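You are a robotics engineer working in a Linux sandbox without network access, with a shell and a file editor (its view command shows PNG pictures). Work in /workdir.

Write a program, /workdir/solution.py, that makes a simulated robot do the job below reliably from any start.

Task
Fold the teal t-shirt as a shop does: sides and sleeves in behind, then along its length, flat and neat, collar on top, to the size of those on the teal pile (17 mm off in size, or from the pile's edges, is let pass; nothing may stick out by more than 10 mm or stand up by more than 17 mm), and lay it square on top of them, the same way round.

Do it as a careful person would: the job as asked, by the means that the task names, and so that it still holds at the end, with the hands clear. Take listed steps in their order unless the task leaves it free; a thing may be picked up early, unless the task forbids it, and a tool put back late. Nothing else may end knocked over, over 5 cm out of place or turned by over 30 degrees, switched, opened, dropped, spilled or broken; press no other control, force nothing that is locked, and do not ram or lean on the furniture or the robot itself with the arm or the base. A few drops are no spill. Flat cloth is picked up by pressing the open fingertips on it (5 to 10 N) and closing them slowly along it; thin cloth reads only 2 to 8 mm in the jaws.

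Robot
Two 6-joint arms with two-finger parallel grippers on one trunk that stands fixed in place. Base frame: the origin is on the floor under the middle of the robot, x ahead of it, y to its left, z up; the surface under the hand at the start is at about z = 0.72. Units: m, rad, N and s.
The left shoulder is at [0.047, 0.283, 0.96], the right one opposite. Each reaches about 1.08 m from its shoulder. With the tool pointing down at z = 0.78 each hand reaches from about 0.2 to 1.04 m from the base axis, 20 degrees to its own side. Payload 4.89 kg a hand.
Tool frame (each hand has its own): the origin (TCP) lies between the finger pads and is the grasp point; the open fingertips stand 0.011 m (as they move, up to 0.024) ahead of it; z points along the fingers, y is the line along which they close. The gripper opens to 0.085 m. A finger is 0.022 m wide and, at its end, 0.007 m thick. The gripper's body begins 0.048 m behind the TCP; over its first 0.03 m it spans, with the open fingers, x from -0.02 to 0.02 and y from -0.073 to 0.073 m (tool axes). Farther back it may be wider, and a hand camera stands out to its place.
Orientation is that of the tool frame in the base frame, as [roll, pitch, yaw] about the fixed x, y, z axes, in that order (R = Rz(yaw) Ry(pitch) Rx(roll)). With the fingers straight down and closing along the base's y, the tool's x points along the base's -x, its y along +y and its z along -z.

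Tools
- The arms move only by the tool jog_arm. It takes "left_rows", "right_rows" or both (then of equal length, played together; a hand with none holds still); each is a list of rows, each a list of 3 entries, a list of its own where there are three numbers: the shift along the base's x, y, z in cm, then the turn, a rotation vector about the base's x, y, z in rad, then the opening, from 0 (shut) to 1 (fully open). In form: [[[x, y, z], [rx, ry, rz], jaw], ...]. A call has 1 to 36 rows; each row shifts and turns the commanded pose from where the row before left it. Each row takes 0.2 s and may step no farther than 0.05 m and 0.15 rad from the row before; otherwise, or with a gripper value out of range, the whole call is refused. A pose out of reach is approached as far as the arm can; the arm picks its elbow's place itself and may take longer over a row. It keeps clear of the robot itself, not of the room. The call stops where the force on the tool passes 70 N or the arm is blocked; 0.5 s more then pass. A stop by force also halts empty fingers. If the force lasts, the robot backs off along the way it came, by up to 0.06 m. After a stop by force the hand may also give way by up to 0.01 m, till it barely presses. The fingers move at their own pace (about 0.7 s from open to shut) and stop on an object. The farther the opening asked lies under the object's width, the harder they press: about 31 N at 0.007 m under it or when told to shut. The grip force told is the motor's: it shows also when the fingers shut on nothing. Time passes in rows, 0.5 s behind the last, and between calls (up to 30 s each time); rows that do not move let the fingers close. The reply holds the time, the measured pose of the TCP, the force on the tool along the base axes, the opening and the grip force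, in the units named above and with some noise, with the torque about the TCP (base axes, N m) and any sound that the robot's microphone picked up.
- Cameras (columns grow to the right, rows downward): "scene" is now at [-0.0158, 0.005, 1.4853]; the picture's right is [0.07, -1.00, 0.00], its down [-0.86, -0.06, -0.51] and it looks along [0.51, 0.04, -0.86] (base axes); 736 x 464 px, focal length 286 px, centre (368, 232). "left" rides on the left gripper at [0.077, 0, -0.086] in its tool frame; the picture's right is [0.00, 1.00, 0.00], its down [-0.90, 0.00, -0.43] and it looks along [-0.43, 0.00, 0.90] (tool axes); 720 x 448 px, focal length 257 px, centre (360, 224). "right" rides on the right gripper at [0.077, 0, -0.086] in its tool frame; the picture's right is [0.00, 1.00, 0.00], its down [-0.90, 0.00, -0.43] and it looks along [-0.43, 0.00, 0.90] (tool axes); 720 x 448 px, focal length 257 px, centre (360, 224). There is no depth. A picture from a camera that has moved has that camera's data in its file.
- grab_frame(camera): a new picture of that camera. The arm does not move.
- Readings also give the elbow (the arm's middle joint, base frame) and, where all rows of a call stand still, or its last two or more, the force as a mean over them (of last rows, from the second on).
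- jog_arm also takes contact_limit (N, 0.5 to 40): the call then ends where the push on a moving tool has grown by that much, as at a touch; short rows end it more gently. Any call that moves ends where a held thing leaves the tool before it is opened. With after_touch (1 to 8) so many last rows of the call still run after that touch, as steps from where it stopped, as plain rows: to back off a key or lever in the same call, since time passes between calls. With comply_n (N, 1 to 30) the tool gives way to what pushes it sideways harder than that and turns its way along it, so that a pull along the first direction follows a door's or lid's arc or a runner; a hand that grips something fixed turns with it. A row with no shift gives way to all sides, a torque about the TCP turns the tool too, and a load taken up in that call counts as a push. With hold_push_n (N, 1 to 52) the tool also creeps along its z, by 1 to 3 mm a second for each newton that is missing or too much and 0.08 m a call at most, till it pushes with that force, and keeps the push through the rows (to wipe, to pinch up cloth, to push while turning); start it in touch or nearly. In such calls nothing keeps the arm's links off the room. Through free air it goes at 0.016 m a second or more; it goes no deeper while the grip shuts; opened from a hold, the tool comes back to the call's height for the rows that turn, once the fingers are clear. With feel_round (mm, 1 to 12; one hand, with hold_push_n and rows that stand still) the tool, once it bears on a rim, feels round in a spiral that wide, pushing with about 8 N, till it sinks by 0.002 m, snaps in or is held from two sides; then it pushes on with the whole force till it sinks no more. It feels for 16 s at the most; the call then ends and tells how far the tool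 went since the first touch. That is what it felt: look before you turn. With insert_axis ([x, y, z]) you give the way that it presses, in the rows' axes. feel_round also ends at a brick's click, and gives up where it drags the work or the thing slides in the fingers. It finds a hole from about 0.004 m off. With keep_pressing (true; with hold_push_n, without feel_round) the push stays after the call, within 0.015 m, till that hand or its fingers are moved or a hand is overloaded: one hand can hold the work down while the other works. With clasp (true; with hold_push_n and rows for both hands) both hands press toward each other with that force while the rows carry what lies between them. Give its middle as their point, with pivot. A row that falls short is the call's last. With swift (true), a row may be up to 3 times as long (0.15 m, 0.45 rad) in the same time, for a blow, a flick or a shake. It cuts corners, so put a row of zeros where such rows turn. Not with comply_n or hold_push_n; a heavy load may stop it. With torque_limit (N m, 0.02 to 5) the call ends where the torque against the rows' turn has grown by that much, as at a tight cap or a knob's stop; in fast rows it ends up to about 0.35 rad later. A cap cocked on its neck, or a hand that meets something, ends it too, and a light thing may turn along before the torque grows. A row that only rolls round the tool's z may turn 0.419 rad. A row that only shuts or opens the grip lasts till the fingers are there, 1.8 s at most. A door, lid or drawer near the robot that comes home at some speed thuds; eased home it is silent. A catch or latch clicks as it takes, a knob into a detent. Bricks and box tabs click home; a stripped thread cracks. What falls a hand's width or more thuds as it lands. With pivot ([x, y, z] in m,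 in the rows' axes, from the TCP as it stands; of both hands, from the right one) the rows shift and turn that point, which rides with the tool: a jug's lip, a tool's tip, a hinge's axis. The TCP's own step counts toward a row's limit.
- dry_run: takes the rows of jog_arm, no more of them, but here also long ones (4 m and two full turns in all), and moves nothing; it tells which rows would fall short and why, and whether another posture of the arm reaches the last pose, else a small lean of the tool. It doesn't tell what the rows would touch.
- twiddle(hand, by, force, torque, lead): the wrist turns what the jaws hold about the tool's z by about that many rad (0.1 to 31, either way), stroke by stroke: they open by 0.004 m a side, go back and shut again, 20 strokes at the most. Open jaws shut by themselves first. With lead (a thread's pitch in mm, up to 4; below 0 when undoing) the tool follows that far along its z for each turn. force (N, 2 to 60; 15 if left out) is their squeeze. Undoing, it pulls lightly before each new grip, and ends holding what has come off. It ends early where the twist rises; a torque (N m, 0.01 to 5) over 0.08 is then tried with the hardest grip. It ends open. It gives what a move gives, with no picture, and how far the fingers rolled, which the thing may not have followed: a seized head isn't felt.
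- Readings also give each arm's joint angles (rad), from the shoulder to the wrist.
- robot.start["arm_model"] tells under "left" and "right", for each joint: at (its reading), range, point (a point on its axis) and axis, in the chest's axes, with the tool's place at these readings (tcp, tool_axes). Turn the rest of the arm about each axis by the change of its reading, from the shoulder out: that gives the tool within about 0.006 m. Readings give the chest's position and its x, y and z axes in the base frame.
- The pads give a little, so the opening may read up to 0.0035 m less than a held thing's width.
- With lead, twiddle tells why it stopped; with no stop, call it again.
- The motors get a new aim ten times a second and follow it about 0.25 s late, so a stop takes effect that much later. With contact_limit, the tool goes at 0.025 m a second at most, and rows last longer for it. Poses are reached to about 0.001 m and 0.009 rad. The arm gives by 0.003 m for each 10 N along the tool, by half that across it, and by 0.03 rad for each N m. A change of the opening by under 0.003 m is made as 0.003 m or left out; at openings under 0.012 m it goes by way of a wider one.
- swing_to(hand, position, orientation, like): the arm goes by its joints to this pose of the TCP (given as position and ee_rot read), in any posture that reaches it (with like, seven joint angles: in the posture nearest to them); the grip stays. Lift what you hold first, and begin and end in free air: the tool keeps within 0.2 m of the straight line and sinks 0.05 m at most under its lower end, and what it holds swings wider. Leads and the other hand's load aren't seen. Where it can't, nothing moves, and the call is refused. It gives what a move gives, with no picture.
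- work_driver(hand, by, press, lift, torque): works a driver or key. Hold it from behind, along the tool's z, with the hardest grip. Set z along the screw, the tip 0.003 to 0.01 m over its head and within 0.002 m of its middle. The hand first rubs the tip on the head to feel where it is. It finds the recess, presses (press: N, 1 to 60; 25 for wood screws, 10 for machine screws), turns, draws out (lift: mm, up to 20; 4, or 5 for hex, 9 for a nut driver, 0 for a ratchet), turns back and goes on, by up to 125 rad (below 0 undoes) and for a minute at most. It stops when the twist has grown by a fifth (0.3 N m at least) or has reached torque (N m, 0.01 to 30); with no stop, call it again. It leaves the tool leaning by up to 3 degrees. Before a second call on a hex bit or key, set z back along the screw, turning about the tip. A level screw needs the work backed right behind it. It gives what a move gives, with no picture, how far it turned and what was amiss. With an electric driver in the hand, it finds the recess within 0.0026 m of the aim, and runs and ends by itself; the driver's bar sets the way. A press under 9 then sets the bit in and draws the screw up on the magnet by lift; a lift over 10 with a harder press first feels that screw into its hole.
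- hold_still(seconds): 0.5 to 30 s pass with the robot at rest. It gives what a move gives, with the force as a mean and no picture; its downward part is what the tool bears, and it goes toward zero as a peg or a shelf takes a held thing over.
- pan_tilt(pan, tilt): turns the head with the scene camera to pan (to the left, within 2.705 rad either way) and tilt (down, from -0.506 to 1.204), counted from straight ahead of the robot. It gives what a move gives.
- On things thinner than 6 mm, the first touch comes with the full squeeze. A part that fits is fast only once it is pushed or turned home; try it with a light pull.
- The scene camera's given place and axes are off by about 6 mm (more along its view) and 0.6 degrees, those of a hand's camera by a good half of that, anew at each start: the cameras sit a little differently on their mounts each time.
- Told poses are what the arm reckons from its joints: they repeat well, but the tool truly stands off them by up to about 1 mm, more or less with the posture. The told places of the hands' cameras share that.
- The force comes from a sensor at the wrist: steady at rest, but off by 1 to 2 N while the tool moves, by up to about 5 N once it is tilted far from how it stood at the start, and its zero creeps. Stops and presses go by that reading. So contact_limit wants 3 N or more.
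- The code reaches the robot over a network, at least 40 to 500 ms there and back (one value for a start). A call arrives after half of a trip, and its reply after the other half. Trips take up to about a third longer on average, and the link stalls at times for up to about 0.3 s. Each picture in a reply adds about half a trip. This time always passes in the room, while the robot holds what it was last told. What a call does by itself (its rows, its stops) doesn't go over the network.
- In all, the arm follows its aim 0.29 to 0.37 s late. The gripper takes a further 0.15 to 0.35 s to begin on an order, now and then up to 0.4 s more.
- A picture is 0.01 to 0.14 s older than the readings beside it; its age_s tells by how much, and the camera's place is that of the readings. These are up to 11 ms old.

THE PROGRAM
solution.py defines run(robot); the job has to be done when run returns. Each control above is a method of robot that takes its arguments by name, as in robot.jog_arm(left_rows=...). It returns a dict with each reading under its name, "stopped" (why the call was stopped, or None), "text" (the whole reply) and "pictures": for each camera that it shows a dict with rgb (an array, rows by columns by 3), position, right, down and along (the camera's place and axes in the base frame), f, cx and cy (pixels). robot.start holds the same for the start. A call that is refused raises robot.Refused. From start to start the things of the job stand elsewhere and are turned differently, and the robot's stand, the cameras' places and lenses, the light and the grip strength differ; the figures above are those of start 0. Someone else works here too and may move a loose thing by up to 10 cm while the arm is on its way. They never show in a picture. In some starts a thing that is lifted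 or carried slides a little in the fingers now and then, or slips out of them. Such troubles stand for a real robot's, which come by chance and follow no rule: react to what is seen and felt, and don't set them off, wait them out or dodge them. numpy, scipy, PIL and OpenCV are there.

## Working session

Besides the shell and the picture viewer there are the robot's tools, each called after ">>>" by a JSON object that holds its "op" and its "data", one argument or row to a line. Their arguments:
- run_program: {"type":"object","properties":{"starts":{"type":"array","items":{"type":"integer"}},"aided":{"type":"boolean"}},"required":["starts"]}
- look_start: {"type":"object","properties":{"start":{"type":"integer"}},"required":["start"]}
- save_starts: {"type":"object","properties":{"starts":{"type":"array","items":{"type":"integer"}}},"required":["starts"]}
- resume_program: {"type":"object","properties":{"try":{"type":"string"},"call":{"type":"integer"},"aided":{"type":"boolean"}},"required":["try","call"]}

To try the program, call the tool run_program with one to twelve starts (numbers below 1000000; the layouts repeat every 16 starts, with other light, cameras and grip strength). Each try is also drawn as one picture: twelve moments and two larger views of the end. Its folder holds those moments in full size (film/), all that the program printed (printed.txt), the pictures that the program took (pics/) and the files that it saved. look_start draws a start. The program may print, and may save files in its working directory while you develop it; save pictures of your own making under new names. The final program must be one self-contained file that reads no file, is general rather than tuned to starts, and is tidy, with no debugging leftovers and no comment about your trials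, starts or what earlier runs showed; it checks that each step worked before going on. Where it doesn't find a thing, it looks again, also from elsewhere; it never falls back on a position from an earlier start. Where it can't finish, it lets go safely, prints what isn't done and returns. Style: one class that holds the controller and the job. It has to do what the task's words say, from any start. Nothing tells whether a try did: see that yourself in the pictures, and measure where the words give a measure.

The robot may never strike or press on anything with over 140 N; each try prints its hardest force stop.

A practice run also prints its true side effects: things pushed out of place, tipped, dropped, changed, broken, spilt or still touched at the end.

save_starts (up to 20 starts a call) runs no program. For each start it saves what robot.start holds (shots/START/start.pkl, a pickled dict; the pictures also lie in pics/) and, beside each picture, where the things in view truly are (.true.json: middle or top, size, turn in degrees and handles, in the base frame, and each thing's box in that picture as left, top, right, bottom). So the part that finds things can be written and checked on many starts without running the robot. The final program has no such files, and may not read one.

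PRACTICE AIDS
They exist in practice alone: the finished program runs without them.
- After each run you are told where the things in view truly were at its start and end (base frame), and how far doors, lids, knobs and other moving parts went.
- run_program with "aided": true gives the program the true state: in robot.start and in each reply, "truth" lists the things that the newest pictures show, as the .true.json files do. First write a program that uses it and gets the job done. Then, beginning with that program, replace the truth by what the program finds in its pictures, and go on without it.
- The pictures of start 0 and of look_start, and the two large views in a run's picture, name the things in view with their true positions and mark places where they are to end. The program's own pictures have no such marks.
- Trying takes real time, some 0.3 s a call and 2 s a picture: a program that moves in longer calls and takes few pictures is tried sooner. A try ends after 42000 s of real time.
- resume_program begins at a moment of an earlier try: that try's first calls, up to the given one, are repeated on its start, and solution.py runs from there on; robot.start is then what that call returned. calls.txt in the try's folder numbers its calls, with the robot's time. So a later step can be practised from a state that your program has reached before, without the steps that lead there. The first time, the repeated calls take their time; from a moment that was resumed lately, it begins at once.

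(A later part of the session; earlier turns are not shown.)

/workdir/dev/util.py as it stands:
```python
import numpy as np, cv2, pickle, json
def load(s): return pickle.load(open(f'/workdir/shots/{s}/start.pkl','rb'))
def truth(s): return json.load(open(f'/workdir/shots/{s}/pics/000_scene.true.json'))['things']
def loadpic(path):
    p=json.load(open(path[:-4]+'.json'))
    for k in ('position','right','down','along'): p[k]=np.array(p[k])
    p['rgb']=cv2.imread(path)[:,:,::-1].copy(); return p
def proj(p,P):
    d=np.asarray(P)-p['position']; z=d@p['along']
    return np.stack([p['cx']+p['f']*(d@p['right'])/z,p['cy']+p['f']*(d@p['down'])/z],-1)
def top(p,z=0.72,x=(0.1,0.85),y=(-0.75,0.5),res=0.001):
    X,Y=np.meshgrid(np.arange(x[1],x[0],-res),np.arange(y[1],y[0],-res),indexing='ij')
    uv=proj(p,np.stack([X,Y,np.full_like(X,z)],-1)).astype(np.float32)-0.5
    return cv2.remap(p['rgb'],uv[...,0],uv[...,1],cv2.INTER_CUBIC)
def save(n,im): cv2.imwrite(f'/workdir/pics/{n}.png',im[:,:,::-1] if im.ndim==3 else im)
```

```bash
cd /workdir; sed -n 330,900p dev/main.py
```

```text
        """All edges of cloth in these pictures, taken to lie at one height."""
        patches = [self.on_plane(picture, pixels, z) for picture in pictures for pixels in self.edge_pixels(picture)]
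        return np.vstack(patches + [np.zeros((0, 2))])

    def has_moved(self, outline, z, cameras):
        """Whether the outline that a thing had fits the edges that are seen now clearly better if it is shifted."""
        seen = cKDTree(self.edges([self.picture(camera) for camera in cameras], z))
        lengths = np.r_[0, np.cumsum(np.linalg.norm(np.diff(outline, axis=0), axis=1))]
        points = np.column_stack([np.interp(np.linspace(0, lengths[-1], 100), lengths, values) for values in outline.T])
        shifts = np.mgrid[-0.108:0.11:0.006, -0.108:0.11:0.006].reshape(2, -1).T
        fits = np.exp(-(seen.query(points + shifts[:, None], distance_upper_bound=0.03)[0] / 0.01) ** 2).mean(1)
        return fits.max() > fits[np.linalg.norm(shifts, axis=1) < 0.01].max() + 0.08

    @staticmethod
    def register(points, reference, shift):
        """The shift and the turn about the origin that take the reference outline to the points."""
        tree = cKDTree(reference)
        fit = least_squares(lambda x: tree.query((points - x[:2]) @ axes(x[2]).T)[0], np.r_[shift, 0],
                            loss="soft_l1", f_scale=0.002, x_scale=(1, 1, 5))
        return fit.x[:2], fit.x[2]

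    # ---- measuring the open shirt ----

    def at(self, along, across):
        """Base frame place of a point given in the shirt's own axes."""
        return self.origin + np.array([along, across]) @ axes(self.yaw)

    def on_shirt(self, points):
        """Base frame points in the shirt's own axes."""
        return (points - self.origin) @ axes(self.yaw).T

    @staticmethod
    def outline(origin, yaw, cut, left_edge=np.inf):
        """The corners of a shirt; with left_edge, of one whose left side is folded in along that line."""
        return np.minimum(np.vstack([cut, cut[::-1] * (1, -1)]), (np.inf, left_edge)) @ axes(yaw) + origin

    def shirt_outline(self, left_edge=np.inf):
        return self.outline(self.origin, self.yaw, self.cut, left_edge)

    def spot_shirt(self, cuts, left_edge=np.inf):
        """Finds the shirt roughly, as the cut, place and turn that best match a top view."""
        half = round(0.36 / self.GRID)
        for picture in self.looks_about():
            cells, teal = self.top_view(picture)
            matches = []
            for cut, yaw in product(cuts, np.radians(np.arange(-60, 61, 3))):
                hem = -cut[self.NECK_POINT, 0] / 2 * heading(yaw)
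                corners = np.rint(self.outline(hem, yaw, cut, left_edge)[:, ::-1] / self.GRID + half).astype(np.int32)
                shape = cv2.fillPoly(np.zeros((2 * half + 1,) * 2, np.float32), [corners], 1)
                pattern = (2 * shape - cv2.dilate(shape, np.ones((13, 13), np.uint8))) / shape.sum()
                _, score, _, (j, i) = cv2.minMaxLoc(cv2.matchTemplate(teal.astype(np.float32), pattern, cv2.TM_CCORR))
                matches.append((score, cells[i + half, j + half] + hem, yaw, cut))
            score, *found = max(matches, key=lambda match: match[0])
            if score > 0.7:
                self.origin, self.yaw, self.cut = found
                return picture
        raise RuntimeError("no teal shirt that lies flat is to be seen")

    def measure_shirt(self):
        """Fits the shirt's outline, and with it the mounting errors of the hands' cameras, to views from all round.
        Gives the views, or None if the outline doesn't fit them."""
        middle = self.at(self.cut[self.NECK_POINT, 0] / 2, 0)
        views = []
        for ahead, aside, height, yaw in ((-0.03, 0.16, 0.35, 0.3), (0.04, 0.15, 0.31, 2.7), (0.0, 0.14, 0.19, 1.57)):
            self.move({hand: pose(middle + (ahead, aside * side), self.table + height, -yaw * side, OPEN)
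                       for hand, side in SIDE.items()}, {"rows": 3})
            views += [self.picture(hand) for hand in HANDS]
        z = self.table + self.CLOTH
        edges = [np.vstack(self.edge_pixels(view) + [np.zeros((0, 2))]) for view in views]
        edges = [edge[np.abs(outline_distance(self.on_plane(view, edge, z), self.shirt_outline())) < 0.04][::4]
                 for view, edge in zip(views, edges)]
        spreads = np.r_[np.full(15, 0.005), np.tile(np.repeat([0.003, 0.006], 3), 2)]

        def unpack(x):
            return x[:2], x[2], self.cut + np.r_[0, x[3:18]].reshape(-1, 2), dict(zip(HANDS, x[18:].reshape(2, 6)))

        def misfit(x):
            origin, yaw, cut, errors = unpack(x)
            points = np.vstack([self.on_plane(view, edge, z, errors[view["camera"]]) for view, edge in zip(views, edges)])
            return np.r_[outline_distance(points, self.outline(origin, yaw, cut)) / 0.001, x[3:] / spreads]

        fit = least_squares(lambda x: misfit(np.r_[x, 0 * spreads]), np.r_[self.origin, self.yaw],
                            loss="soft_l1", f_scale=3, max_nfev=15)
        fit = least_squares(misfit, np.r_[fit.x, 0 * spreads], loss="soft_l1", f_scale=2, x_scale=0.01, max_nfev=12)
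        fit = least_squares(misfit, fit.x, loss="cauchy", f_scale=2, x_scale=0.01, max_nfev=30)
        if sum(map(len, edges)) < 300 or np.median(np.abs(fit.fun)) > 1.2:
            return None
        self.origin, self.yaw, self.cut, errors = unpack(fit.x)
        self.mount_error.update(errors)
        return views

    def measure_first_fold(self):
        """Finds the shirt again by its open side; gives how far the folded edge is off, at the hem and at the sleeve."""
        self.spot_shirt([self.cut], self.pile.width / 2)
        picture = self.look_down(self.at(self.cut[self.NECK_POINT, 0] / 2, -0.03), self.yaw + np.pi / 2, 0.36)
        self.rest()
        points = self.edges([picture], self.table + self.CLOTH)
        near_outline = np.abs(outline_distance(points, self.shirt_outline(self.pile.width / 2))) < 0.04
        open_side = points[near_outline & (self.on_shirt(points)[:, 1] < 0.04)]
        if len(open_side) < 100:
            return None
        fit = least_squares(lambda x: outline_distance(open_side, self.outline(x[:2], x[2], self.cut)),
                            np.r_[self.origin, self.yaw], loss="soft_l1", f_scale=0.001)
        self.origin, self.yaw = fit.x[:2], fit.x[2]
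        along, across = self.on_shirt(points[near_outline]).T
        folded = (across > 0.04) & (along > 0.03) & (along < self.cut[self.SHOULDER, 0] - 0.01)
        if np.median(np.abs(fit.fun)) > 0.002 or folded.sum() < 50:
            return None
        line = np.polyfit(along[folded], across[folded], 1)
        return np.polyval(line, [0.045, self.cut[self.CUFF_HIGH, 0]]) - (self.pile.width / 2 - self.TUCK)

    # ---- measuring folded shirts ----

    @staticmethod
    def fit_box(points, towards=None):
        """The rectangle round an edge. Its collar is the end that points towards a yaw, or else the one with a hollow."""
        _, (a, b), degrees = cv2.minAreaRect(points.astype(np.float32))
        yaw, turn = np.radians(degrees) + (np.pi / 2 if b > a else 0), 0.0
        for _ in range(3):
            yaw += turn
            u, v = axes(yaw) @ points.T
            middle_u, middle_v = (u.min() + u.max()) / 2, (v.min() + v.max()) / 2
            flanks = [(np.abs(u - middle_u) < 0.36 * np.ptp(u)) & side for side in (v > middle_v, v < middle_v)]
            if min(flank.sum() for flank in flanks) < 10:
                return None
            left, right = (np.polyfit(u[flank] - middle_u, v[flank], 1) for flank in flanks)
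            turn, middle_v = (left + right) / 2
        width = left[1] - right[1]
        if towards is None:
            spine = u[np.argsort(np.abs(v - middle_v))[:len(u) // 10]]
            reverse = u.max() - spine.max() < spine.min() - u.min()
        else:
            reverse = np.cos(yaw - towards) < 0
        return Box(np.array([middle_u, middle_v]) @ axes(yaw), wrap(yaw + np.pi * reverse), np.ptp(u), width, points)

    def measure_box(self, near, z, height, towards=None, view_yaw=0.0, hidden=None):
        """Measures the folded cloth nearest to a point from straight above it, its edge taken to lie at height z.
        What lies within the outline `hidden` is left out. Gives None if no such cloth is seen."""
        for _ in range(3):
            picture = self.look_down(near, view_yaw, height)
            if hidden is not None:
                corners = [np.rint(self.project(picture, hidden, self.table + self.CLOTH)).astype(np.int32)]
                wood = (130, 100, 60)
                picture["rgb"] = cv2.polylines(cv2.fillPoly(picture["rgb"].copy(), corners, wood), corners, True, wood, 3)
            boxes = []
            for pixels in self.edge_pixels(picture):
                points = self.on_plane(picture, pixels, z)
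                hull = cv2.convexHull(points.astype(np.float32))[:, 0]
                boxes.append(self.fit_box(points[np.abs(outline_distance(points, hull)) < 0.022], towards))
            boxes = [box for box in boxes if box and box.width > 0.1 and np.linalg.norm(box.centre - near) < 0.16]
            if not boxes:
                height = min(height + 0.06, 0.42)
                continue
            box = min(boxes, key=lambda box: np.linalg.norm(box.centre - near))
            if np.linalg.norm(box.centre - near) < 0.025:
                return box
            near = box.centre
        return None

    def measure_pile(self, near, hidden=None):
        z = self.table + 0.03 if self.pile_top is None else self.pile_top - 0.015
        pile = self.measure_box(near, z, 0.36, hidden=hidden)
        if pile:
            self.pile = pile
        return pile is not None

    def find_pile(self, views):
        """Measures the largest teal patch beside the open shirt; where these views show none, it looks about."""
        for pictures in chain([views], ([picture] for picture in self.looks_about())):
            patches = []
            for picture in pictures:
                cells, teal = self.top_view(picture)
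                teal[teal > 0] = outline_distance(cells[teal > 0], self.shirt_outline()) > 0.008
                labels, count = ndimage.label(cv2.morphologyEx(teal, cv2.MORPH_OPEN, np.ones((11, 11), np.uint8)))
                patches += [cells[labels == label] for label in range(1, count + 1)]
            patches = [points for points in patches if 0.012 < len(points) * self.GRID ** 2 < 0.1]
            if patches and self.measure_pile(max(patches, key=len).mean(0), self.shirt_outline()):
                return
        raise RuntimeError("no pile of teal shirts is to be seen")

    def measure_packet(self):
        """Finds the folded shirt on the table again, and checks that it has the size of those on the pile."""
        packet = self.measure_box(self.packet.centre, self.table + 0.008, 0.3, self.packet.yaw)
        if packet is None:
            return False
        self.packet = packet
        if max(abs(packet.length - self.pile.length), abs(packet.width - self.pile.width)) > 2 * self.LET_PASS:
            raise RuntimeError(f"the folded shirt measures {packet.length:.3f} by {packet.width:.3f} m")
        return True

    def measure_laid(self):
        """The rectangle of the shirt on the pile, seen from so near that it hides those under it."""
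        return self.measure_box(self.pile.centre, self.pile_top + self.LAID_Z, 0.23, self.pile.yaw)
    LAID_Z = 0.012

    # ---- handling cloth ----

    def holding(self):
        return all(self.reply[hand + "_finger_gap"] > 0.001 for hand in HANDS)

    def come_down(self, down, outline):
        """Brings the fingertips down on the cloth, unless a last look from above shows that it has been moved."""
        self.move(shifted(down, rise=0.17), {"rows": 2})
        if self.has_moved(outline, self.table + 0.008, down):
            self.rest()
            return False
        self.move(shifted(down, rise=0.03), shifted(down, rows=3))
        return True

    def pinch(self, grips, outline, gap, height, press=7, tilt=0.0):
        """Presses the open fingertips on the cloth and closes them along it, the inner finger staying in place.
        Unless both hands have caught it, they let go and draw back."""
        outs = {hand: grip.out for hand, grip in grips.items()}
        down = {hand: pose(grip.point + grip.out * gap / 2, self.table + height, grip.yaw, gap, tilt * grip.out)
                for hand, grip in grips.items()}
        if not self.come_down(down, outline):
            return False
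        shut = shifted(down, {hand: out * (0.002 - gap / 2) for hand, out in outs.items()}, gap=0, rows=gap / 0.0068)
        self.move({}, shut, {}, hold_push_n=press)
        if self.holding():
            return True
        self.move(*self.comb_out(self.poses, outs))
        self.rest()
        return False

    @staticmethod
    def comb_out(held, ways, gap=0.022):
        """Legs that open a little and draw the fingers off over the edge, which combs out the pinched pleat."""
        off = shifted(held, {hand: 0.035 * way for hand, way in ways.items()}, gap=gap)
        return [shifted(held, rise=0.006, gap=gap), shifted(held, rise=0.007, gap=gap, rows=2),
                shifted(off, rise=0.012, rows=3), shifted(off, rise=0.07),
                {hand: pose(off[hand][:2], off[hand][2] + 0.14, off[hand][3], gap) for hand in ways}]

    def turn_over(self, grips, creases, across, heights, lean, begun=0.0, gap=0.022):
        """Carries the held edge over the crease (a point of it for each hand), the cloth hanging straight under the
        hands, and lets it go at the given heights. The wrists lean, as far as the arms allow, so that the edge comes
        down flat. If it slips from a hand before it is over the crease, it is laid back and False is given."""
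        reach = {hand: (grip.point - creases[hand]) @ across for hand, grip in grips.items()}
        ways = {hand: grip.out - 2 * (grip.out @ across) * across for hand, grip in grips.items()}
        ends = {hand: grip.point - 2 * reach[hand] * across + 0.035 * ways[hand] for hand, grip in grips.items()}
        leans = {hand: min(lean, self.lean_limit(hand, ends[hand], ways[hand]) - 0.06) for hand in grips}
        count = 2 * int(np.ceil(max(reach.values()) / 0.026))

        def leg(share, spare=0.0):
            poses = {}
            for hand, grip in grips.items():
                skew = np.arcsin(grip.out[0] * across[1] - grip.out[1] * across[0])
                z = self.CLOTH + share * (heights[hand] - self.CLOTH) + 0.8 * reach[hand] * (1 - abs(2 * share - 1))
                poses[hand] = pose(grip.point - 2 * share * reach[hand] * across, self.table + z,
                                   grip.yaw + 2 * share * skew, 0, share * (leans[hand] + spare) * ways[hand])
            return poses

        shares = np.linspace(0, 1, count + 1)[max(1, int(begun * count)):]
        for _ in range(6):
            cramped = self.falling_short([leg(share, 0.06) for share in shares] + self.comb_out(leg(1, 0.06), ways, gap))
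< truncated lines 256-306 >
...+ 0.7 * (high - low)) * (1, side))
        hem = self.at(0.045, side * self.cut[self.HEM, 1])
        hem = hem + ahead * max(self.MOUNT_EDGE + 0.058 - hem[0], 0) / ahead[0]
        grips = {hem_hand: Grip(hem - self.BITE * across, across, self.yaw + side * np.pi),
                 sleeve_hand: Grip(cuff - (self.BITE + 0.001) * out, out, self.yaw + side * slant)}
        if not self.pinch(grips, outline, self.BITE + 0.011, self.CLOTH):
            return False
        self.origin = self.origin + self.DRAWN * across
        grips = {hand: grip._replace(point=grip.point + self.DRAWN * across) for hand, grip in grips.items()}
        lines = side * (self.pile.width / 2 - self.TUCK - self.BULGE) + off
        creases = {hem_hand: self.at(0, lines[0]), sleeve_hand: self.at(0, lines[1])}
        return self.turn_over(grips, creases, across, {hem_hand: 0.01, sleeve_hand: sleeve_height}, lean=0.7)

    # ---- laying the packet over onto the pile ----

    def hang(self):
        """How far the packet hangs down from the hands that hold its fold."""
        return self.packet.length - self.FOLD_BITE + 0.012

    def over_pile(self, along, rise, leans, gap):
        """Both hands at the fold, so far ahead of where they are to end and so high above the pile.
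        Leans gives for each hand how far its wrist leans ahead and to the left."""
        yaw = self.pile.yaw + self.SKEW
        ahead, left = axes(yaw)
        end = self.pile.centre + heading(self.pile.yaw) * (self.FOLD_BITE - self.STRETCH - self.packet.length / 2)
        leg = {}
        for (hand, side), lean in zip(SIDE.items(), leans):
            point = (end + (along + 0.015 * max(lean[0], 0) - gap / 2 * np.cos(lean[0])) * ahead
                     + (side * self.FOLD_SPAN - 0.01 * lean[1]) * left)
            leg[hand] = pose(point, self.pile_top + rise + gap / 2 * abs(np.sin(lean[0])), yaw - side * np.pi / 2,
                             gap, lean @ axes(yaw))
        # The right hand's last joint turns no farther than this.
        x, y = leg["right"][:2] + self.HAND * leg["right"][5:] - self.shoulder["right"][:2]
        leg["right"][3] = min(leg["right"][3], 2.97 + np.arctan2(y, x) - np.arcsin(min(self.ARM_OFFSET / np.hypot(x, y), 0.5)))
        return leg
    SKEW, STRETCH = 0.02, 0.001

    def laying_legs(self, short, far_leans, near_leans):
        """The legs that bring the hanging packet over the pile's far edge (or so much short of it), that lay it down
        toward the robot, and that let it go."""
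        hang = self.hang()
        farthest = hang + 0.01 - short

        def at(along, rise, gap=0.0, rows=1):
            share = along / farthest if gap == 0 else 0
            return dict(self.over_pile(along, rise, near_leans + share * (far_leans - near_leans), gap), rows=rows)

        bring = [at(farthest, hang + 0.025, rows=rows) for rows in (14, 3)]
        lay = []
        for share in np.linspace(0, 1, 11):
            back, up = (heading((1 - share) * np.pi / 2) + (share, 1 - share)) / 2
            lay.append(at(farthest + back * (0.015 - farthest), 0.024 + up * (hang - 0.032), rows=1 + (share > 0.55)))
        lay += [at(0, 0.022, rows=2), at(0, 0.014)]
        let_go = [at(0, 0.014, 0.045, 4), at(0, 0.014, 0.045, 2), at(-0.02, 0.026, 0.035, 3),
                  at(-0.015, 0.042, 0.035, 2), at(0.005, 0.06, 0.035, 2)]
        return bring, lay, let_go + [shifted(let_go[-1], {"left": (0.08, 0.1), "right": (0.08, 0.02)}, 0.06, rows=6)]

    def plan_laying(self):
        """The laying legs with the mildest leans at which both arms reach over the pile and keep clear of each other."""
        def near_cost(leans):
            lack = self.lack_of_room(self.laying_legs(0, leans, leans)[2])
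            return (leans ** 2 * (1, 3)).sum() + np.ptp(leans[:, 0]) ** 2 + 100 * lack

        def far_cost(option):
            short, ((lean, aside), _) = option
            bring, lay, _ = self.laying_legs(*option, near)
            return (short / 0.016) ** 2 + (lean + 0.55) ** 2 + 8 * aside + 500 * self.lack_of_room(bring[:1] + lay[::2])

        near = min((np.array([[left, aside], [right, 0]]) for left, right, aside
                    in product(np.arange(0, 0.9, 0.08), np.arange(0, 0.7, 0.08), (0, 0.1, 0.2))), key=near_cost)
        far = min(((short, np.array([[lean, aside], [max(lean, -0.9), 0]])) for short, lean, aside
                   in product(0.01 * np.arange(5), (-1.15, -0.9, -0.6, -0.3, 0, 0.2), 0.09 * np.arange(5))), key=far_cost)
        legs = self.laying_legs(*far, near)
        if self.lack_of_room(chain(*legs)) > 0.008:
            raise RuntimeError("the two hands don't get to the pile together")
        return legs

    # ---- the steps of the job: each looks first, and gives False if it is to be taken up again ----

    def survey(self):
        """Measures the open shirt and the pile; the first time, it also feels how high the table and the pile are."""
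        overview = self.spot_shirt([scale * self.CUT for scale in (0.9, 1.0, 1.1)])
        if self.pile_top is None:
            beside = self.at(0.15, self.cut[self.HEM, 1] + 0.06)
            self.table = self.feel_height("left", beside, self.table + 0.025, self.table - 0.03)
        views = self.measure_shirt()
        if views is None:
            return False
        self.find_pile(views + [overview])
        if self.pile_top is None:
            self.far_limit = self.shirt_outline()[:, 0].max() + 0.025
            self.pile_top = self.feel_height("right", self.pile.centre, self.table + 0.09, self.table + 0.005)
            self.measure_pile(self.pile.centre, self.shirt_outline())
        self.rest()
        return True

    def fold_left_side(self):
        return self.survey() and self.has_room() and self.fold_side("left", self.shirt_outline(), 0.01)

    def fold_right_side(self):
        off = self.measure_first_fold()
        if off is None:
            return False
        if np.abs(off).max() > 2 * self.LET_PASS:
            raise RuntimeError("the left side has not stayed folded")
        return self.fold_side("right", self.shirt_outline(self.pile.width / 2), 0.018, np.clip(off, -0.015, 0.015))

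    def fold_length(self):
        """Lifts the hem, draws the strip nearer so that the hands will have room at the collar, and lays the hem there."""
        strip = self.measure_box(self.at(self.cut[self.NECK_POINT, 0] / 2, 0), self.table + 0.005, 0.34,
                                 self.yaw, self.yaw + np.pi / 2)
        if strip is None:
            return False
        if abs(strip.width - self.pile.width) > 2 * self.LET_PASS:
            raise RuntimeError(f"with its sides folded in the shirt is {strip.width:.3f} m wide")
        self.origin, self.yaw = strip.centre - heading(strip.yaw) * strip.length / 2, strip.yaw
        edge = self.on_shirt(strip.edge)
        hem = np.median(edge[(edge[:, 0] < 0.03) & (np.abs(edge[:, 1]) < 0.07), 0])

        def grips():
            return {hand: Grip(self.at(hem + self.BITE, side * self.HEM_SPAN), -heading(self.yaw), self.yaw - side * np.pi / 2)
                    for hand, side in SIDE.items()}

        if not self.pinch(grips(), strip.edge, self.BITE + 0.012, 0.004, tilt=0.06):
            return False
        back = min(min(p[0] for p in self.poses.values()) - self.MOUNT_EDGE - 0.035, 0.075)
        self.move(*[shifted(self.poses, along * heading(self.yaw), rise, rows=rows)
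                    for along, rise, rows in ((0, 0.06, 3), (-back, 0.15, 5), (0.09 - back, 0.145, 3))])
        seen = self.on_shirt(self.edges([self.picture(hand) for hand in HANDS], self.table + 0.004))
        seen = seen[(np.abs(seen[:, 1]) < strip.width / 2 + 0.025) & (seen[:, 0] < strip.length + 0.01)]
        if len(seen) < 50:
            raise RuntimeError("the collar is not to be seen beyond the lifted hem")
        collar = np.percentile(seen[:, 0], 99.5)
        shift, turn = self.register(seen[seen[:, 0] > collar - 0.17], edge, (collar - strip.length, 0))
        self.origin, self.yaw = self.at(*shift), self.yaw + turn
        self.packet = self.pile._replace(centre=self.at(strip.length - self.pile.length / 2, 0), yaw=self.yaw)
        room = self.far_limit - 0.04 - max(self.at(strip.length, side * self.HEM_SPAN)[0] for side in (1, -1))
        creases = dict.fromkeys(HANDS, self.at(strip.length - self.pile.length - 0.002, 0))
        return self.turn_over(grips(), creases, -heading(self.yaw), dict.fromkeys(HANDS, 0.02),
                              lean=min(np.arctan(room / 0.18), 0.55), begun=0.5, gap=0.026)

    def turn_round(self):
        """Spins the packet under two fingertips until its collar points at the robot."""
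        if not self.measure_packet():
            return False
        centre, yaw = self.packet.centre, self.packet.yaw
        turn = wrap(-yaw - np.pi / 2) - np.pi / 2
        if abs(turn) < 0.25:
            return True
        hand_yaw = wrap(2 * yaw) / 2 + np.pi / 2
        down = {"right": pose(centre, self.table + 0.012, hand_yaw, 0.08)}
        goal = pose((min(centre[0], self.far_limit - 0.23), centre[1]), self.table + 0.012, hand_yaw + 1.05 * turn, 0.08)
        if self.come_down(down, self.packet.edge):
            self.push(down, {"right": goal})
            self.packet = self.packet._replace(centre=goal[:2], yaw=np.pi)
        return False

    def lay_on_pile(self):
        """Lifts the packet by its fold until it hangs, and lays it down on the pile on its other face.
        If it slips from a hand on the way up, or the pile has been moved, it is laid back on the table."""
        if not (self.measure_pile(self.pile.centre) and self.measure_packet()):
            return False
        self.rest()
        bring, lay, let_go = self.plan_laying()
        yaw, hang = wrap(self.packet.yaw - np.pi), self.hang()
        out, left = axes(yaw)
        fold = self.packet.centre + out * (self.packet.length / 2 - self.FOLD_BITE)
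        grips = {hand: Grip(fold + side * self.FOLD_SPAN * left, out, yaw - side * np.pi / 2) for hand, side in SIDE.items()}

        def over_table(back, height, rows):
            return dict({hand: pose(grip.point - back * hang * out, self.table + height, grip.yaw, 0)
                         for hand, grip in grips.items()}, rows=rows)

        if not self.pinch(grips, self.packet.edge, self.FOLD_BITE + 0.014, 0.0076, press=8, tilt=0.18):
            return False
        clear = self.pile_top - self.table + hang + 0.025
        lost = self.move(over_table(0.33, 0.56 * hang, 5), over_table(0.7, 0.94 * hang, 4), over_table(0.7, clear, 3),
                         until_lost=True)
        if not lost and self.holding():
            self.move(*bring)
            if not self.has_moved(self.pile.edge, self.pile_top - 0.015, HANDS):
                self.move(*lay)
                self.move(*let_go)
                self.rest()
                return True
        way_back = [over_table(1, clear, 14), over_table(1, hang - 0.01, 3), over_table(0.6, 0.62 * hang, 5), over_table(0, 0.016, 8)]
        self.move(*[leg for leg in way_back[:-1] if leg["left"][2] < self.poses["left"][2] + 0.01], way_back[-1])
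        self.move(*self.comb_out(self.poses, dict.fromkeys(HANDS, out), 0.04))
        self.rest()
        return False

    def square_up(self):
        """Nudges the laid shirt with two fingertips until it lies square on the pile."""
        laid = self.measure_laid()
        if laid is None:
            return False
        shift, turn = self.pile.centre - laid.centre, wrap(self.pile.yaw - laid.yaw)
        if np.linalg.norm(shift) + abs(turn) * laid.length / 2 < self.SQUARE:
            return True
        z = self.pile_top + 0.01
        down = self.upright("right", laid.centre + self.NUDGE_AT * heading(laid.yaw), z, laid.yaw + self.NUDGE_YAW, 0.08)
        goal = shifted(down, shift, rows=4)
        goal["right"][3] += turn
        self.move(shifted(down, rise=0.04), shifted(down, rows=3))
        self.push(down, goal)
        return False
    SQUARE, NUDGE_AT, NUDGE_YAW = 0.004, 0.0, np.pi / 2

    def pat_flat(self):
        """Presses the fold down with the fingertips."""
        for across in self.PATS:
            spot = self.pile.centre + np.array([0.02 - self.pile.length / 2, across]) @ axes(self.pile.yaw)
            down = self.upright("right", spot, self.pile_top + 0.012, self.pile.yaw - np.pi / 2, 0.075)
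            self.move(shifted(down, rise=0.05), shifted(down, rows=3))
            self.move(shifted(down, rows=2), hold_push_n=10)
            self.move(shifted(down, rise=0.05, rows=2))
        return True
    PATS = (-0.035, 0.035)

    def check(self):
        laid = self.measure_laid()
        self.rest()
        if laid is None:
            return False
        points = (laid.edge - self.pile.centre) @ axes(self.pile.yaw).T
        pile = (self.pile.edge - self.pile.centre) @ axes(self.pile.yaw).T
        beyond = np.r_[points.max(0) - pile.max(0), pile.min(0) - points.min(0)]
        size = np.ptp(points, axis=0) - np.ptp(pile, axis=0)
        if beyond.max() > self.STICK_OUT or np.abs(np.r_[beyond, size]).max() > self.LET_PASS:
            raise RuntimeError(f"its far, left, near and right edges lie {np.round(1000 * beyond)} mm beyond the pile's")
        return True

    def let_go(self):
        """Sets down what the hands may hold, and takes them clear."""
        low = {hand: p.copy() for hand, p in self.poses.items()}
        for p in low.values():
            if p[4] == 0:
                p[2] = min(p[2], self.pile_top + 0.04)
        try:
            self.move(shifted(low, rows=8), shifted(low, rise=0.005, gap=0.04, rows=4), shifted(low, rise=0.1, gap=0.04))
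            self.rest()
        except (RuntimeError, self.robot.Refused) as trouble:
            print("The hands could not be taken clear:", trouble)

    def do_job(self):
        steps = [("folding the left side in", self.fold_left_side),
                 ("folding the right side in", self.fold_right_side),
                 ("folding the shirt along its length", self.fold_length),
                 ("turning it round", self.turn_round),
                 ("laying it on the pile", self.lay_on_pile),
                 ("setting it square", self.square_up),
                 ("patting it flat", self.pat_flat),
                 ("matching the pile's edges", self.check)]
        for number, (_, step) in enumerate(steps):
            try:
                if not any(step() for _ in range(self.TRIES)):
                    raise RuntimeError(f"it did not work in {self.TRIES} tries")
            except (RuntimeError, self.robot.Refused) as trouble:
                self.let_go()
                print(f"Not done: {', '.join(name for name, _ in steps[number:])}. Reason: {trouble}.")
                return
        print("The shirt lies folded on the pile.")


def run(robot):
    ShirtFolder(robot).do_job()
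```

```bash
cd /workdir; sed -n 578,642p dev/main.py; cat dev/mk.py dev/mkr.py dev/trace.py dev/x2.py dev/e12.py
```

```text
                poses[hand] = pose(grip.point - 2 * share * reach[hand] * across, self.table + z,
                                   grip.yaw + 2 * share * skew, 0, share * (leans[hand] + spare) * ways[hand])
            return poses

        shares = np.linspace(0, 1, count + 1)[max(1, int(begun * count)):]
        for _ in range(6):
            cramped = self.falling_short([leg(share, 0.06) for share in shares] + self.comb_out(leg(1, 0.06), ways, gap))
            if not cramped:
                break
            leans.update({hand: leans[hand] - 0.13 for hand in cramped})
        over = True
        if self.move(*map(leg, shares), until_lost=True):
            over = begun > 0 or (self.poses["left"][:2] - creases["left"]) @ across < -0.01
            self.move(dict(leg(1 if over else 0.03), rows=count / 2))
        self.move(*self.comb_out(self.poses, ways if over else {hand: grip.out for hand, grip in grips.items()}, gap))
        self.rest()
        return over

    def push(self, down, goal):
        """Slides the cloth under the lightly pressed fingertips, and lifts them off."""
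        self.move(shifted(down, rows=self.SETTLE), goal, hold_push_n=self.PUSH)
        self.move(shifted(goal, rise=0.12))
    PUSH, SETTLE = 4, 2

    def slide_shirt(self, spots, shift):
        """Slides the open shirt over the table; spots gives each hand's place on it and yaw."""
        down = {hand: pose(point, self.table + self.CLOTH, yaw, 0.04) for hand, (point, yaw) in spots.items()}
        if self.come_down(down, self.shirt_outline()):
            self.push(down, shifted(down, shift, rows=np.linalg.norm(shift) / 0.015))

    def has_room(self):
        """Whether the hands get at the open shirt's edges. If not, it is slid away from the robot or from the pile."""
        chest = self.cut[self.SHOULDER, 0] - 0.04
        ahead = heading(self.yaw)
        lack = (self.MOUNT_EDGE + 0.072 - min(self.at(0, across)[0] for across in (-0.07, 0.07))) / ahead[0]
        if lack > 0.005:
            self.slide_shirt({hand: (self.at(chest, 0.11 * side), self.yaw) for hand, side in SIDE.items()}, lack * ahead)
            return False
        hem, low, high = self.cut[[self.HEM, self.CUFF_LOW, self.CUFF_HIGH]] * (1, -1)
        gripped = [self.at(*point) for point in (hem + (0.03, 0), hem + (0.07, 0), (low + high) / 2, high)]
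        x, y = self.at(self.BITE / 2, -self.HEM_SPAN) - self.shoulder["right"][:2]
        lack = max(0.055 - cdist(gripped, self.pile.edge).min(), np.sqrt(max((self.NEAREST + 0.045) ** 2 - x ** 2, 0)) - y)
        if lack > 0.008:
            spots = {"left": (self.at(chest - 0.035, 0.19), self.yaw), "right": (self.at(0.06, 0.125), self.yaw + np.pi)}
            self.slide_shirt(spots, lack * heading(min(self.yaw, 0) + np.pi / 2))
            return False
        return True

    def fold_side(self, sleeve_hand, outline, sleeve_height, off=(0.0, 0.0)):
        """Folds in the side of that hand, which takes the cuff while the other takes the side at the hem.
        The crease is set off to the left by so much, at the hem and at the sleeve."""
        side = SIDE[sleeve_hand]
        hem_hand = "right" if sleeve_hand == "left" else "left"
        ahead, across = axes(self.yaw) * [[1], [side]]
        low, high = self.cut[self.CUFF_LOW], self.cut[self.CUFF_HIGH]
        slant = np.arctan2(*(high - low)[::-1])
        out = across * np.cos(slant) - ahead * np.sin(slant)
        cuff = self.at(*(low + 0.7 * (high - low)) * (1, side))
        hem = self.at(0.045, side * self.cut[self.HEM, 1])
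        hem = hem + ahead * max(self.MOUNT_EDGE + 0.058 - hem[0], 0) / ahead[0]
        grips = {hem_hand: Grip(hem - self.BITE * across, across, self.yaw + side * np.pi),
                 sleeve_hand: Grip(cuff - (self.BITE + 0.001) * out, out, self.yaw + side * slant)}
        if not self.pinch(grips, outline, self.BITE + 0.011, self.CLOTH):
            return False
        self.origin = self.origin + self.DRAWN * across
import sys,pickle,glob
# builds a development solution.py: base + experiment files + a table that tells the practice start
tab={}
for f in glob.glob('/workdir/shots/*/start.pkl'):
    d=pickle.load(open(f,'rb')); tab[int(f.split('/')[-2])]=d['head pan, tilt']
src=''.join(open('/workdir/dev/'+f).read()+'\n' for f in sys.argv[1:])
src+=f"\nTAB={tab}\ndef which(robot):\n    return min(TAB,key=lambda k:np.abs(np.array(TAB[k])-robot.start['head pan, tilt']).sum())\n"
open('/workdir/solution.py','w').write(src)
# mkr.py run tag files... : builds a development solution.py that goes on from a kept state
import sys,pickle,numpy as np
st=pickle.load(open(f'/workdir/runs/{sys.argv[1]}/state_{sys.argv[2]}.pkl','rb'))
src=''.join(open('/workdir/dev/'+f).read()+'\n' for f in sys.argv[3:])
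src+=f'''
def which(robot): return 0
def restored(robot):
    st = pickle.loads({pickle.dumps(st)!r})
    s = ShirtFolder(robot)
    for h, g in st.pop('gaps').items(): s.adopt_reading(h, g)
    st['pile'] = Box(*st['pile']); st['packet'] = st['packet'] and Box(*st['packet']); s.__dict__.update(st)
    return s
'''
open('/workdir/solution.py','w').write(src); print('call',st['call'])
import time, pickle, traceback
np.set_printoptions(precision=4, suppress=True, linewidth=200)
class Traced:
    def __init__(s, robot):
        s.r = robot; s.start = robot.start; s.Refused = robot.Refused; s.n = 0; s.t0 = time.time()
    def __getattr__(s, name):
        def call(**kw):
            o = getattr(s.r, name)(**kw); s.n += 1
            st = [f.name for f in traceback.extract_stack()[:-1]]
            who = [f for f in st[st.index('experiment') + 1:] if f not in ('move', 'picture', 'do_job', 'wrapped', 'look_down') and f[0] != '<']
            line = f"#{s.n} {name} {'/'.join(who)} t={o.get('t')} real={time.time()-s.t0:.0f} {o.get('stopped') or ''}"
            if name == 'jog_arm':
                for h in HANDS:
                    if h + '_rows' in kw: line += f" | {h[0]} {o[h+'_position']} F{o[h+'_contact_force']} g{o[h+'_finger_gap']} {o[h+'_grip_force']}"
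                if 'out of reach' in o['text']: line += ' !!' + o['text'][:300].replace('\n', ' ')
            print(line)
            if name == 'grab_frame':
                for t in o.get('truth') or []:
                    if t['name'] == 'teal t-shirt': print('   TRUE', {k: v for k, v in t.items() if k not in ('name', 'box')})
                if 'measure_laid' in who: print('   PILE', [(t['centre'], t['yaw']) for t in o.get('truth') or [] if t['name'] == 'folded teal t-shirt'])
            return o
        return call
def keep(s, tag):
    st = {k: getattr(s, k) for k in ('table', 'mount_error', 'origin', 'yaw', 'cut', 'pile_top', 'far_limit', 'shoulder')}
    st['pile'] = tuple(s.pile); st['packet'] = s.packet and tuple(s.packet); st['gaps'] = {h: s.poses[h][4] for h in HANDS}; st['call'] = s.robot.n
    pickle.dump(st, open(f'state_{tag}.pkl', 'wb')); print('KEEP', tag, s.robot.n)
def spy(name, tag=None):
    f = getattr(ShirtFolder, name)
    def wrapped(s, *a, **k):
        r = f(s, *a, **k); by = traceback.extract_stack()[-2].name
        print('M', name, by, (r.centre, round(r.yaw, 4), round(r.length, 4), round(r.width, 4)) if isinstance(r, Box) else r)
        if tag and r: keep(s, tag)
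        return r
    setattr(ShirtFolder, name, wrapped)
for a in ('measure_box', 'has_moved', 'measure_first_fold', 'has_room', 'pinch', 'turn_over', 'fold_left_side', 'survey survey', 'fold_right_side strip', 'fold_length packet', 'turn_round spun', 'lay_on_pile laid', 'square_up square'): spy(*a.split())
def run(robot):
    try: experiment(Traced(robot), which(robot))
    except Exception: traceback.print_exc(file=__import__('sys').stdout)
    print(' ' * 3500)
def corner_views(s):
    for u, v in ((0.105, 0.095), (0.105, -0.095), (-0.11, -0.09), (-0.11, 0.09)):
        p = s.pile.centre + np.array([u, v]) @ axes(s.pile.yaw); p[0] = max(p[0], 0.25)
        s.look_down(p, 0.0, 0.27)
    s.rest()
def experiment(robot, k):
    s = ShirtFolder(robot)
    P = {0: dict(PUSH=4), 1: dict(PUSH=2.5), 2: dict(PUSH=6), 3: dict(PUSH=4, NUDGE_AT=0.04), 6: dict(PUSH=6, NUDGE_AT=0.04), 7: dict(PUSH=9), 8: dict(PUSH=4, NUDGE_YAW=0), 9: dict(PUSH=4, NUDGE_AT=0.02),
         10: dict(PUSH=6, NUDGE_YAW=0), 11: dict(PUSH=2.5, NUDGE_YAW=0, NUDGE_AT=0.02), 13: dict(PUSH=4, NUDGE_AT=-0.03), 15: dict(PUSH=6, NUDGE_AT=-0.03)}.get(k, {})
    print('PAR', P)
    sq = s.square_up
    def square():
        corner_views(s)
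        s.__dict__.update(P); s.SETTLE = 8
        pile = s.pile; s.pile = pile._replace(centre=pile.centre + (0.008, 0.008), yaw=pile.yaw + 0.04); sq(); s.pile = pile
        sq(); return True
    s.square_up = square; s.PATS = ()
    s.do_job()
    corner_views(s)
```

```bash
cd /workdir; cat dev/tv2.py dev/t11.py dev/s4.py dev/r3.py; ls runs | tail -30; ls runs/031_start7 runs/031_start7/film; nproc
```

```text
# tv2.py runprefix cols res [first] : the laid shirt from straight above each corner, with the true pile (red) and 10 mm round it (yellow)
from t11 import *
pre,cols,res=sys.argv[1],int(sys.argv[2]),float(sys.argv[3]); hx,hy=0.14,0.12; ims=[]
for d in sorted(sum([glob.glob(f'/workdir/runs/{p}'+('' if 'start' in p else '*')) for p in pre.split(',')],[]),key=lambda d:(d.split('_')[0],int(re.findall(r'start(\d+)',d)[0]))):
    run=d.split('/')[-1]; m=[f for w,f in pics(run) if 'corner_views' in w]
    if not m: continue
    m=[lp(f) for f in (m[:4] if len(sys.argv)>4 else m[-4:])]; s=folder(run,'survey')
    shape=(int(round(2*hx/res)),int(round(2*hy/res)))
    t=truth(int(re.findall(r'start(\d+)',d)[0])%16)[1]; yaw=np.radians(t['yaw']+90)
    U,V=np.meshgrid(hx-res*np.arange(shape[0]),hy-res*np.arange(shape[1]),indexing='ij'); P=np.stack([U,V],-1)@main.axes(yaw)+t['centre'][:2]
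    im=np.zeros(shape+(3,),np.uint8)
    for p,(a,b) in zip(m,((1,1),(1,-1),(-1,-1),(-1,1))):
        uv=s.project(p,P,0.778).astype(np.float32); q=(a*U>=0)&(b*V>=0); im[q]=cv2.remap(p['rgb'],uv[...,0],uv[...,1],cv2.INTER_CUBIC)[q]
    k=main.ShirtFolder.teal_mask(im)>0
    ext=lambda s:'%.0f/%.0f'%(V[k&s].max()*1e3,-V[k&s].min()*1e3)
    print(run,'far %.0f near %.0f'%(U[k].max()*1e3,-U[k].min()*1e3),'sides far',ext(U>0.03),'mid',ext(abs(U)<0.02),'near',ext(U<-0.06))
    g=np.median(im[k][:,1]); im=np.clip(im*(150/max(g,60)),0,255).astype(np.uint8)
    for e,c in ((0,(255,0,0)),(0.01,(255,255,0))): cv2.rectangle(im,(round((hy-0.0945-e)/res),round((hx-0.1145-e)/res)),(round((hy+0.0945+e)/res),round((hx+0.1145+e)/res)),c,1)
    cv2.putText(im,run.replace('_start',' '),(3,12),0,0.45,(0,0,0),1); ims.append(im)
while len(ims)%cols: ims.append(ims[0]*0)
save('t',np.vstack([np.hstack(ims[i:i+cols]) for i in range(0,len(ims),cols)]))
# shows what has_moved saw
import sys,glob,re,pickle
from util import *
import main
def pics(run):
    d='/workdir/runs/'+run; L=[l for l in open(d+'/printed.txt') if ' grab_frame ' in l]; F=sorted(glob.glob(d+'/pics/*.png'))[-len(L):]
    return [(l.split()[2],f) for l,f in zip(L,F)]
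def lp(f): return dict(loadpic(f),camera=f[:-4].split('_')[-1])
def folder(run,tag):
    class R: start=load(0)
    s=main.ShirtFolder(R); st=pickle.load(open(f'/workdir/runs/{run}/state_{tag}.pkl','rb')); s.__dict__.update(st); s.pile=main.Box(*s.pile); s.packet=s.packet and main.Box(*s.packet); return s
if __name__=='__main__':
  ims=[]
  for run,key,tag in (('030_start0','fold_length/pinch','strip'),('030_start8','lay_on_pile/has_moved','spun'),('030_start7','lay_on_pile/pinch','spun')):
    P=pics(run); s=folder(run,tag); i=[j for j,(w,f) in enumerate(P) if key in w][0]
    if tag=='strip':
        s.look_down=lambda *a:lp(P[i-1][1]); ref=s.measure_box(s.at(0.225,0),s.table+0.005,0.3,s.yaw).edge; z=s.table+0.008
    elif 'pinch' in key: ref=s.packet.edge; z=s.table+0.008
    else: ref=s.pile.edge; z=s.pile_top-0.015
    for w,f in P[i:i+2]:
        p=lp(f); im=p['rgb'].copy(); cv2.polylines(im,[np.rint(s.project(p,ref,z)).astype(np.int32)],True,(255,255,0),1)
        for px in s.edge_pixels(p):
            for a,q in zip(px,s.on_plane(p,px,z)):
                dd=cv2.pointPolygonTest(ref.astype(np.float32),tuple(q),True); cv2.circle(im,tuple(a.astype(int).tolist()),1,(255,0,0) if dd>0.012 else (0,0,255),-1)
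        ims.append(cv2.resize(im,None,fx=0.75,fy=0.75,interpolation=cv2.INTER_AREA))
  save('m',np.vstack([np.hstack(ims[i:i+2]) for i in range(0,len(ims),2)]))
# the truth after the lay and after each nudge, in the pile's frame
from t11 import *
import ast
for d in sorted(glob.glob(f'/workdir/runs/{sys.argv[1]}*'),key=lambda d:int(re.findall(r'start(\d+)',d)[0])):
    L=open(d+'/printed.txt').read().split('\n'); k=int(d.split('start')[-1]); out=[L[0][4:].replace("'",'')]
    p=truth(k%16)[1]; yaw=np.radians(p['yaw']+90); f=lambda x:((np.array(x)[...,:2]-p['centre'][:2])@main.axes(yaw).T*1e3)
    for i,l in enumerate(L):
        if ' grab_frame ' in l and 'measure_laid' in l:
            t=ast.literal_eval(L[i+1].split('TRUE ')[1]); n=[float(x) for x in re.findall(r'-?\d+\.\d*',L[i+3].replace('np.float64',''))]
            out.append('c%.0f,%.0f n%.0f,%.0f hem%.0f,%.0f z%.0f m(%.0f,%.0f,%.1f)'%(*f(t['centre']),*f(t['neck']),*f(t['own_corners'][:2]).mean(0),t['top_z']*1e3,*f(n[:2]),np.degrees(n[2]-yaw)))
        if 'square_up/push' in l and 'square_up/push' in L[i+1]: out.append('F'+re.findall(r'F\[.*, (.*?)\] g',l)[0])
        if 'Reason' in l: out.append(l.split('Reason')[1][-50:])
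    print(k,' | '.join(out))
def experiment(robot, k):
    s = restored(robot)
    for h in HANDS: s.adopt_reading(h, 0)
    ways = {h: p[5:] / np.linalg.norm(p[5:]) for h, p in s.poses.items()}
    legs = s.comb_out(s.poses, ways); w = ways['left']; n = np.array([-w[1], w[0]])
    s.move(*legs[:3], shifted(legs[2], rise=0.025)); p = s.poses['left']; inner = p[:2] - 0.02 * w
    s.move({'right': shifted(s.poses, rise=0.1)['right']}, {'right': s.rest_poses()['right']})
    at = lambda gap, z, along=0, lean=0, rows=1: {'left': pose(inner + (gap / 2 + along) * w, s.table + z, p[3], gap, lean * w), 'rows': rows}
    s.move(at(0.022, 0.06), at(0.085, 0.06, rows=5), {'rows': 3}); s.picture('left')
    s.move(at(0.0, 0.06, rows=5), {'rows': 3}, at(0.04, 0.06, rows=3), {'rows': 3}); s.picture('left')
    s.move(at(0.04, 0.06, lean=-0.5), {'rows': 3}); s.picture('left')
    s.move(at(0.04, 0.02, -0.02), at(0.04, 0.005, -0.02, rows=3)); s.move({}, {}, at(0.04, 0.005, 0.02, rows=5), hold_push_n=2); s.move(at(0.04, 0.06)); s.picture('left')
    for z in (0.1, 0.14, 0.18): s.move(at(0.04, z, -0.05)); s.picture('left')
029_start7
029_start9
030_start0
030_start1
030_start10
030_start11
030_start13
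030_start15
030_start2
030_start3
030_start6
030_start7
030_start8
030_start9
031_start0
031_start1
031_start10
031_start11
031_start13
031_start15
031_start2
031_start3
031_start6
031_start7
031_start8
031_start9
032_start6
033_start6
034_start6
035_start6
runs/031_start7:
calls.txt
film
film.png
pics
printed.txt
solution.py
state_laid.pkl
state_packet.pkl
state_spun.pkl
state_strip.pkl
state_survey.pkl

runs/031_start7/film:
00_0s.png
01_15s.png
02_36s.png
03_54s.png
04_74s.png
05_88s.png
06_118s.png
07_142s.png
08_174s.png
09_205s.png
10_241s.png
11_270s.png
2
```

```bash
cd /workdir/dev; python3 tv2.py 031 4 0.0008 first; python3 s4.py 031
```

```text
031_start0 far 125 near 118 sides far 93/99 mid 90/95 near 87/94
031_start1 far 120 near 116 sides far 94/101 mid 86/97 near 82/91
031_start2 far 121 near 114 sides far 96/101 mid 92/97 near 86/94
031_start3 far 121 near 114 sides far 93/102 mid 90/97 near 84/90
031_start6 far 126 near 116 sides far 91/99 mid 87/100 near 86/90
031_start7 far 120 near 114 sides far 103/110 mid 93/103 near 86/91
031_start8 far 116 near 115 sides far 104/97 mid 95/93 near 85/87
031_start9 far 113 near 116 sides far 98/99 mid 94/95 near 87/89
031_start10 far 122 near 116 sides far 94/99 mid 90/94 near 86/89
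031_start11 far 119 near 118 sides far 101/97 mid 94/94 near 87/89
031_start13 far 114 near 122 sides far 92/101 mid 90/98 near 84/94
031_start15 far 121 near 116 sides far 98/99 mid 93/96 near 84/92
0 {PUSH: 4} | c-7,-2 n114,-4 hem84,1 z793 m(4,-3,0.5) | F3.3 | c-8,6 n112,10 hem81,11 z793 m(4,6,2.8) | F4.2 | c-9,6 n111,7 hem81,10 z793 m(3,4,2.0)
1 {PUSH: 2.5} | c-5,-1 n110,-2 hem89,3 z795 m(3,-5,0.6) | F1.5 | c-5,3 n111,8 hem90,6 z796 m(4,2,2.1) | F2.1 | c-5,2 n110,6 hem89,6 z796 m(4,1,1.8)
2 {PUSH: 6} | c-7,0 n111,0 hem85,-8 z792 m(2,-2,0.5) | F4.6 | c-5,4 n115,6 hem86,-5 z794 m(3,2,1.6) | F5.5 | c-6,3 n114,5 hem86,-5 z793 m(4,2,1.4)
3 {PUSH: 4, NUDGE_AT: 0.04} | c-6,-1 n105,3 hem96,-10 z791 m(3,-3,-0.1) | F3.2 | c-6,1 n105,6 hem96,-10 z792 m(3,-0,0.1) | F2.8 | c-6,1 n105,6 hem96,-10 z792 m(3,-0,0.1)
6 {PUSH: 6, NUDGE_AT: 0.04} | c-4,-1 n113,-17 hem94,7 z797 m(6,0,0.8) | F4.9 | c-3,0 n115,-15 hem94,8 z799 m(8,1,1.5) | F3.0 | c-3,0 n113,-15 hem94,8 z799 m(7,1,1.5) |  edges lie [13.  4. -3.  5.] mm beyond the pile's.
7 {PUSH: 9} | c-8,-1 n107,-10 hem87,-8 z799 m(1,-3,-1.1) | F8.2 | F-0.9 | c-6,2 n110,-2 hem89,-5 z798 m(2,1,-0.9) | F7.4 | F-0.2 | c-7,2 n109,-2 hem89,-5 z798 m(2,1,-0.7) |  edges lie [ 8. 16.  2. 15.] mm beyond the pile's.
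8 {PUSH: 4, NUDGE_YAW: 0} | c-8,1 n103,10 hem93,1 z793 m(-1,2,1.4) | F3.4 | c-6,3 n104,15 hem93,2 z796 m(0,5,2.2) | F3.7 | c-7,2 n104,13 hem94,1 z795 m(0,3,1.9) |  edges lie [ 5. 12.  3.  3.] mm beyond the pile's.
9 {PUSH: 4, NUDGE_AT: 0.02} | c-12,2 n100,2 hem86,-3 z794 m(-2,1,-0.5) | F2.8 | c-12,2 n101,3 hem88,-3 z794 m(-2,1,-0.4) | F3.3 | c-12,2 n102,2 hem88,-3 z794 m(-2,1,-0.4)
10 {PUSH: 6, NUDGE_YAW: 0} | c-4,-3 n111,-0 hem97,-9 z791 m(4,-3,-0.4) | F4.8 | c-3,-1 n110,4 hem97,-9 z793 m(4,0,0.2) | F4.0 | c-4,-1 n110,4 hem97,-9 z792 m(4,0,0.4)
11 {PUSH: 2.5, NUDGE_YAW: 0, NUDGE_AT: 0.02} | c-9,2 n107,5 hem84,4 z792 m(-3,0,1.5) | F3.0 | c-7,4 n111,10 hem86,7 z792 m(-1,3,2.3) | F2.9 | c-8,3 n109,8 hem86,5 z792 m(-1,2,2.1) |  edges lie [ 8. 10.  3.  2.] mm beyond the pile's.
13 {PUSH: 4, NUDGE_AT: -0.03} | c-16,-2 n101,-10 hem72,-1 z797 m(-5,-4,-0.2) | F3.2 | F-0.3 | c-13,4 n105,-4 hem76,5 z797 m(-3,3,-0.2) | F2.9 | c-14,3 n105,-4 hem76,5 z796 m(-3,2,-0.2)
15 {PUSH: 6, NUDGE_AT: -0.03} | c-7,0 n108,2 hem90,4 z796 m(1,-0,2.4) | F4.0 | c-7,3 n109,5 hem90,6 z796 m(3,3,2.3) | F5.1 | F-0.3 | c-7,1 n107,3 hem90,6 z796 m(2,2,2.0) |  edges lie [ 6. 11.  1. -1.] mm beyond the pile's.
```

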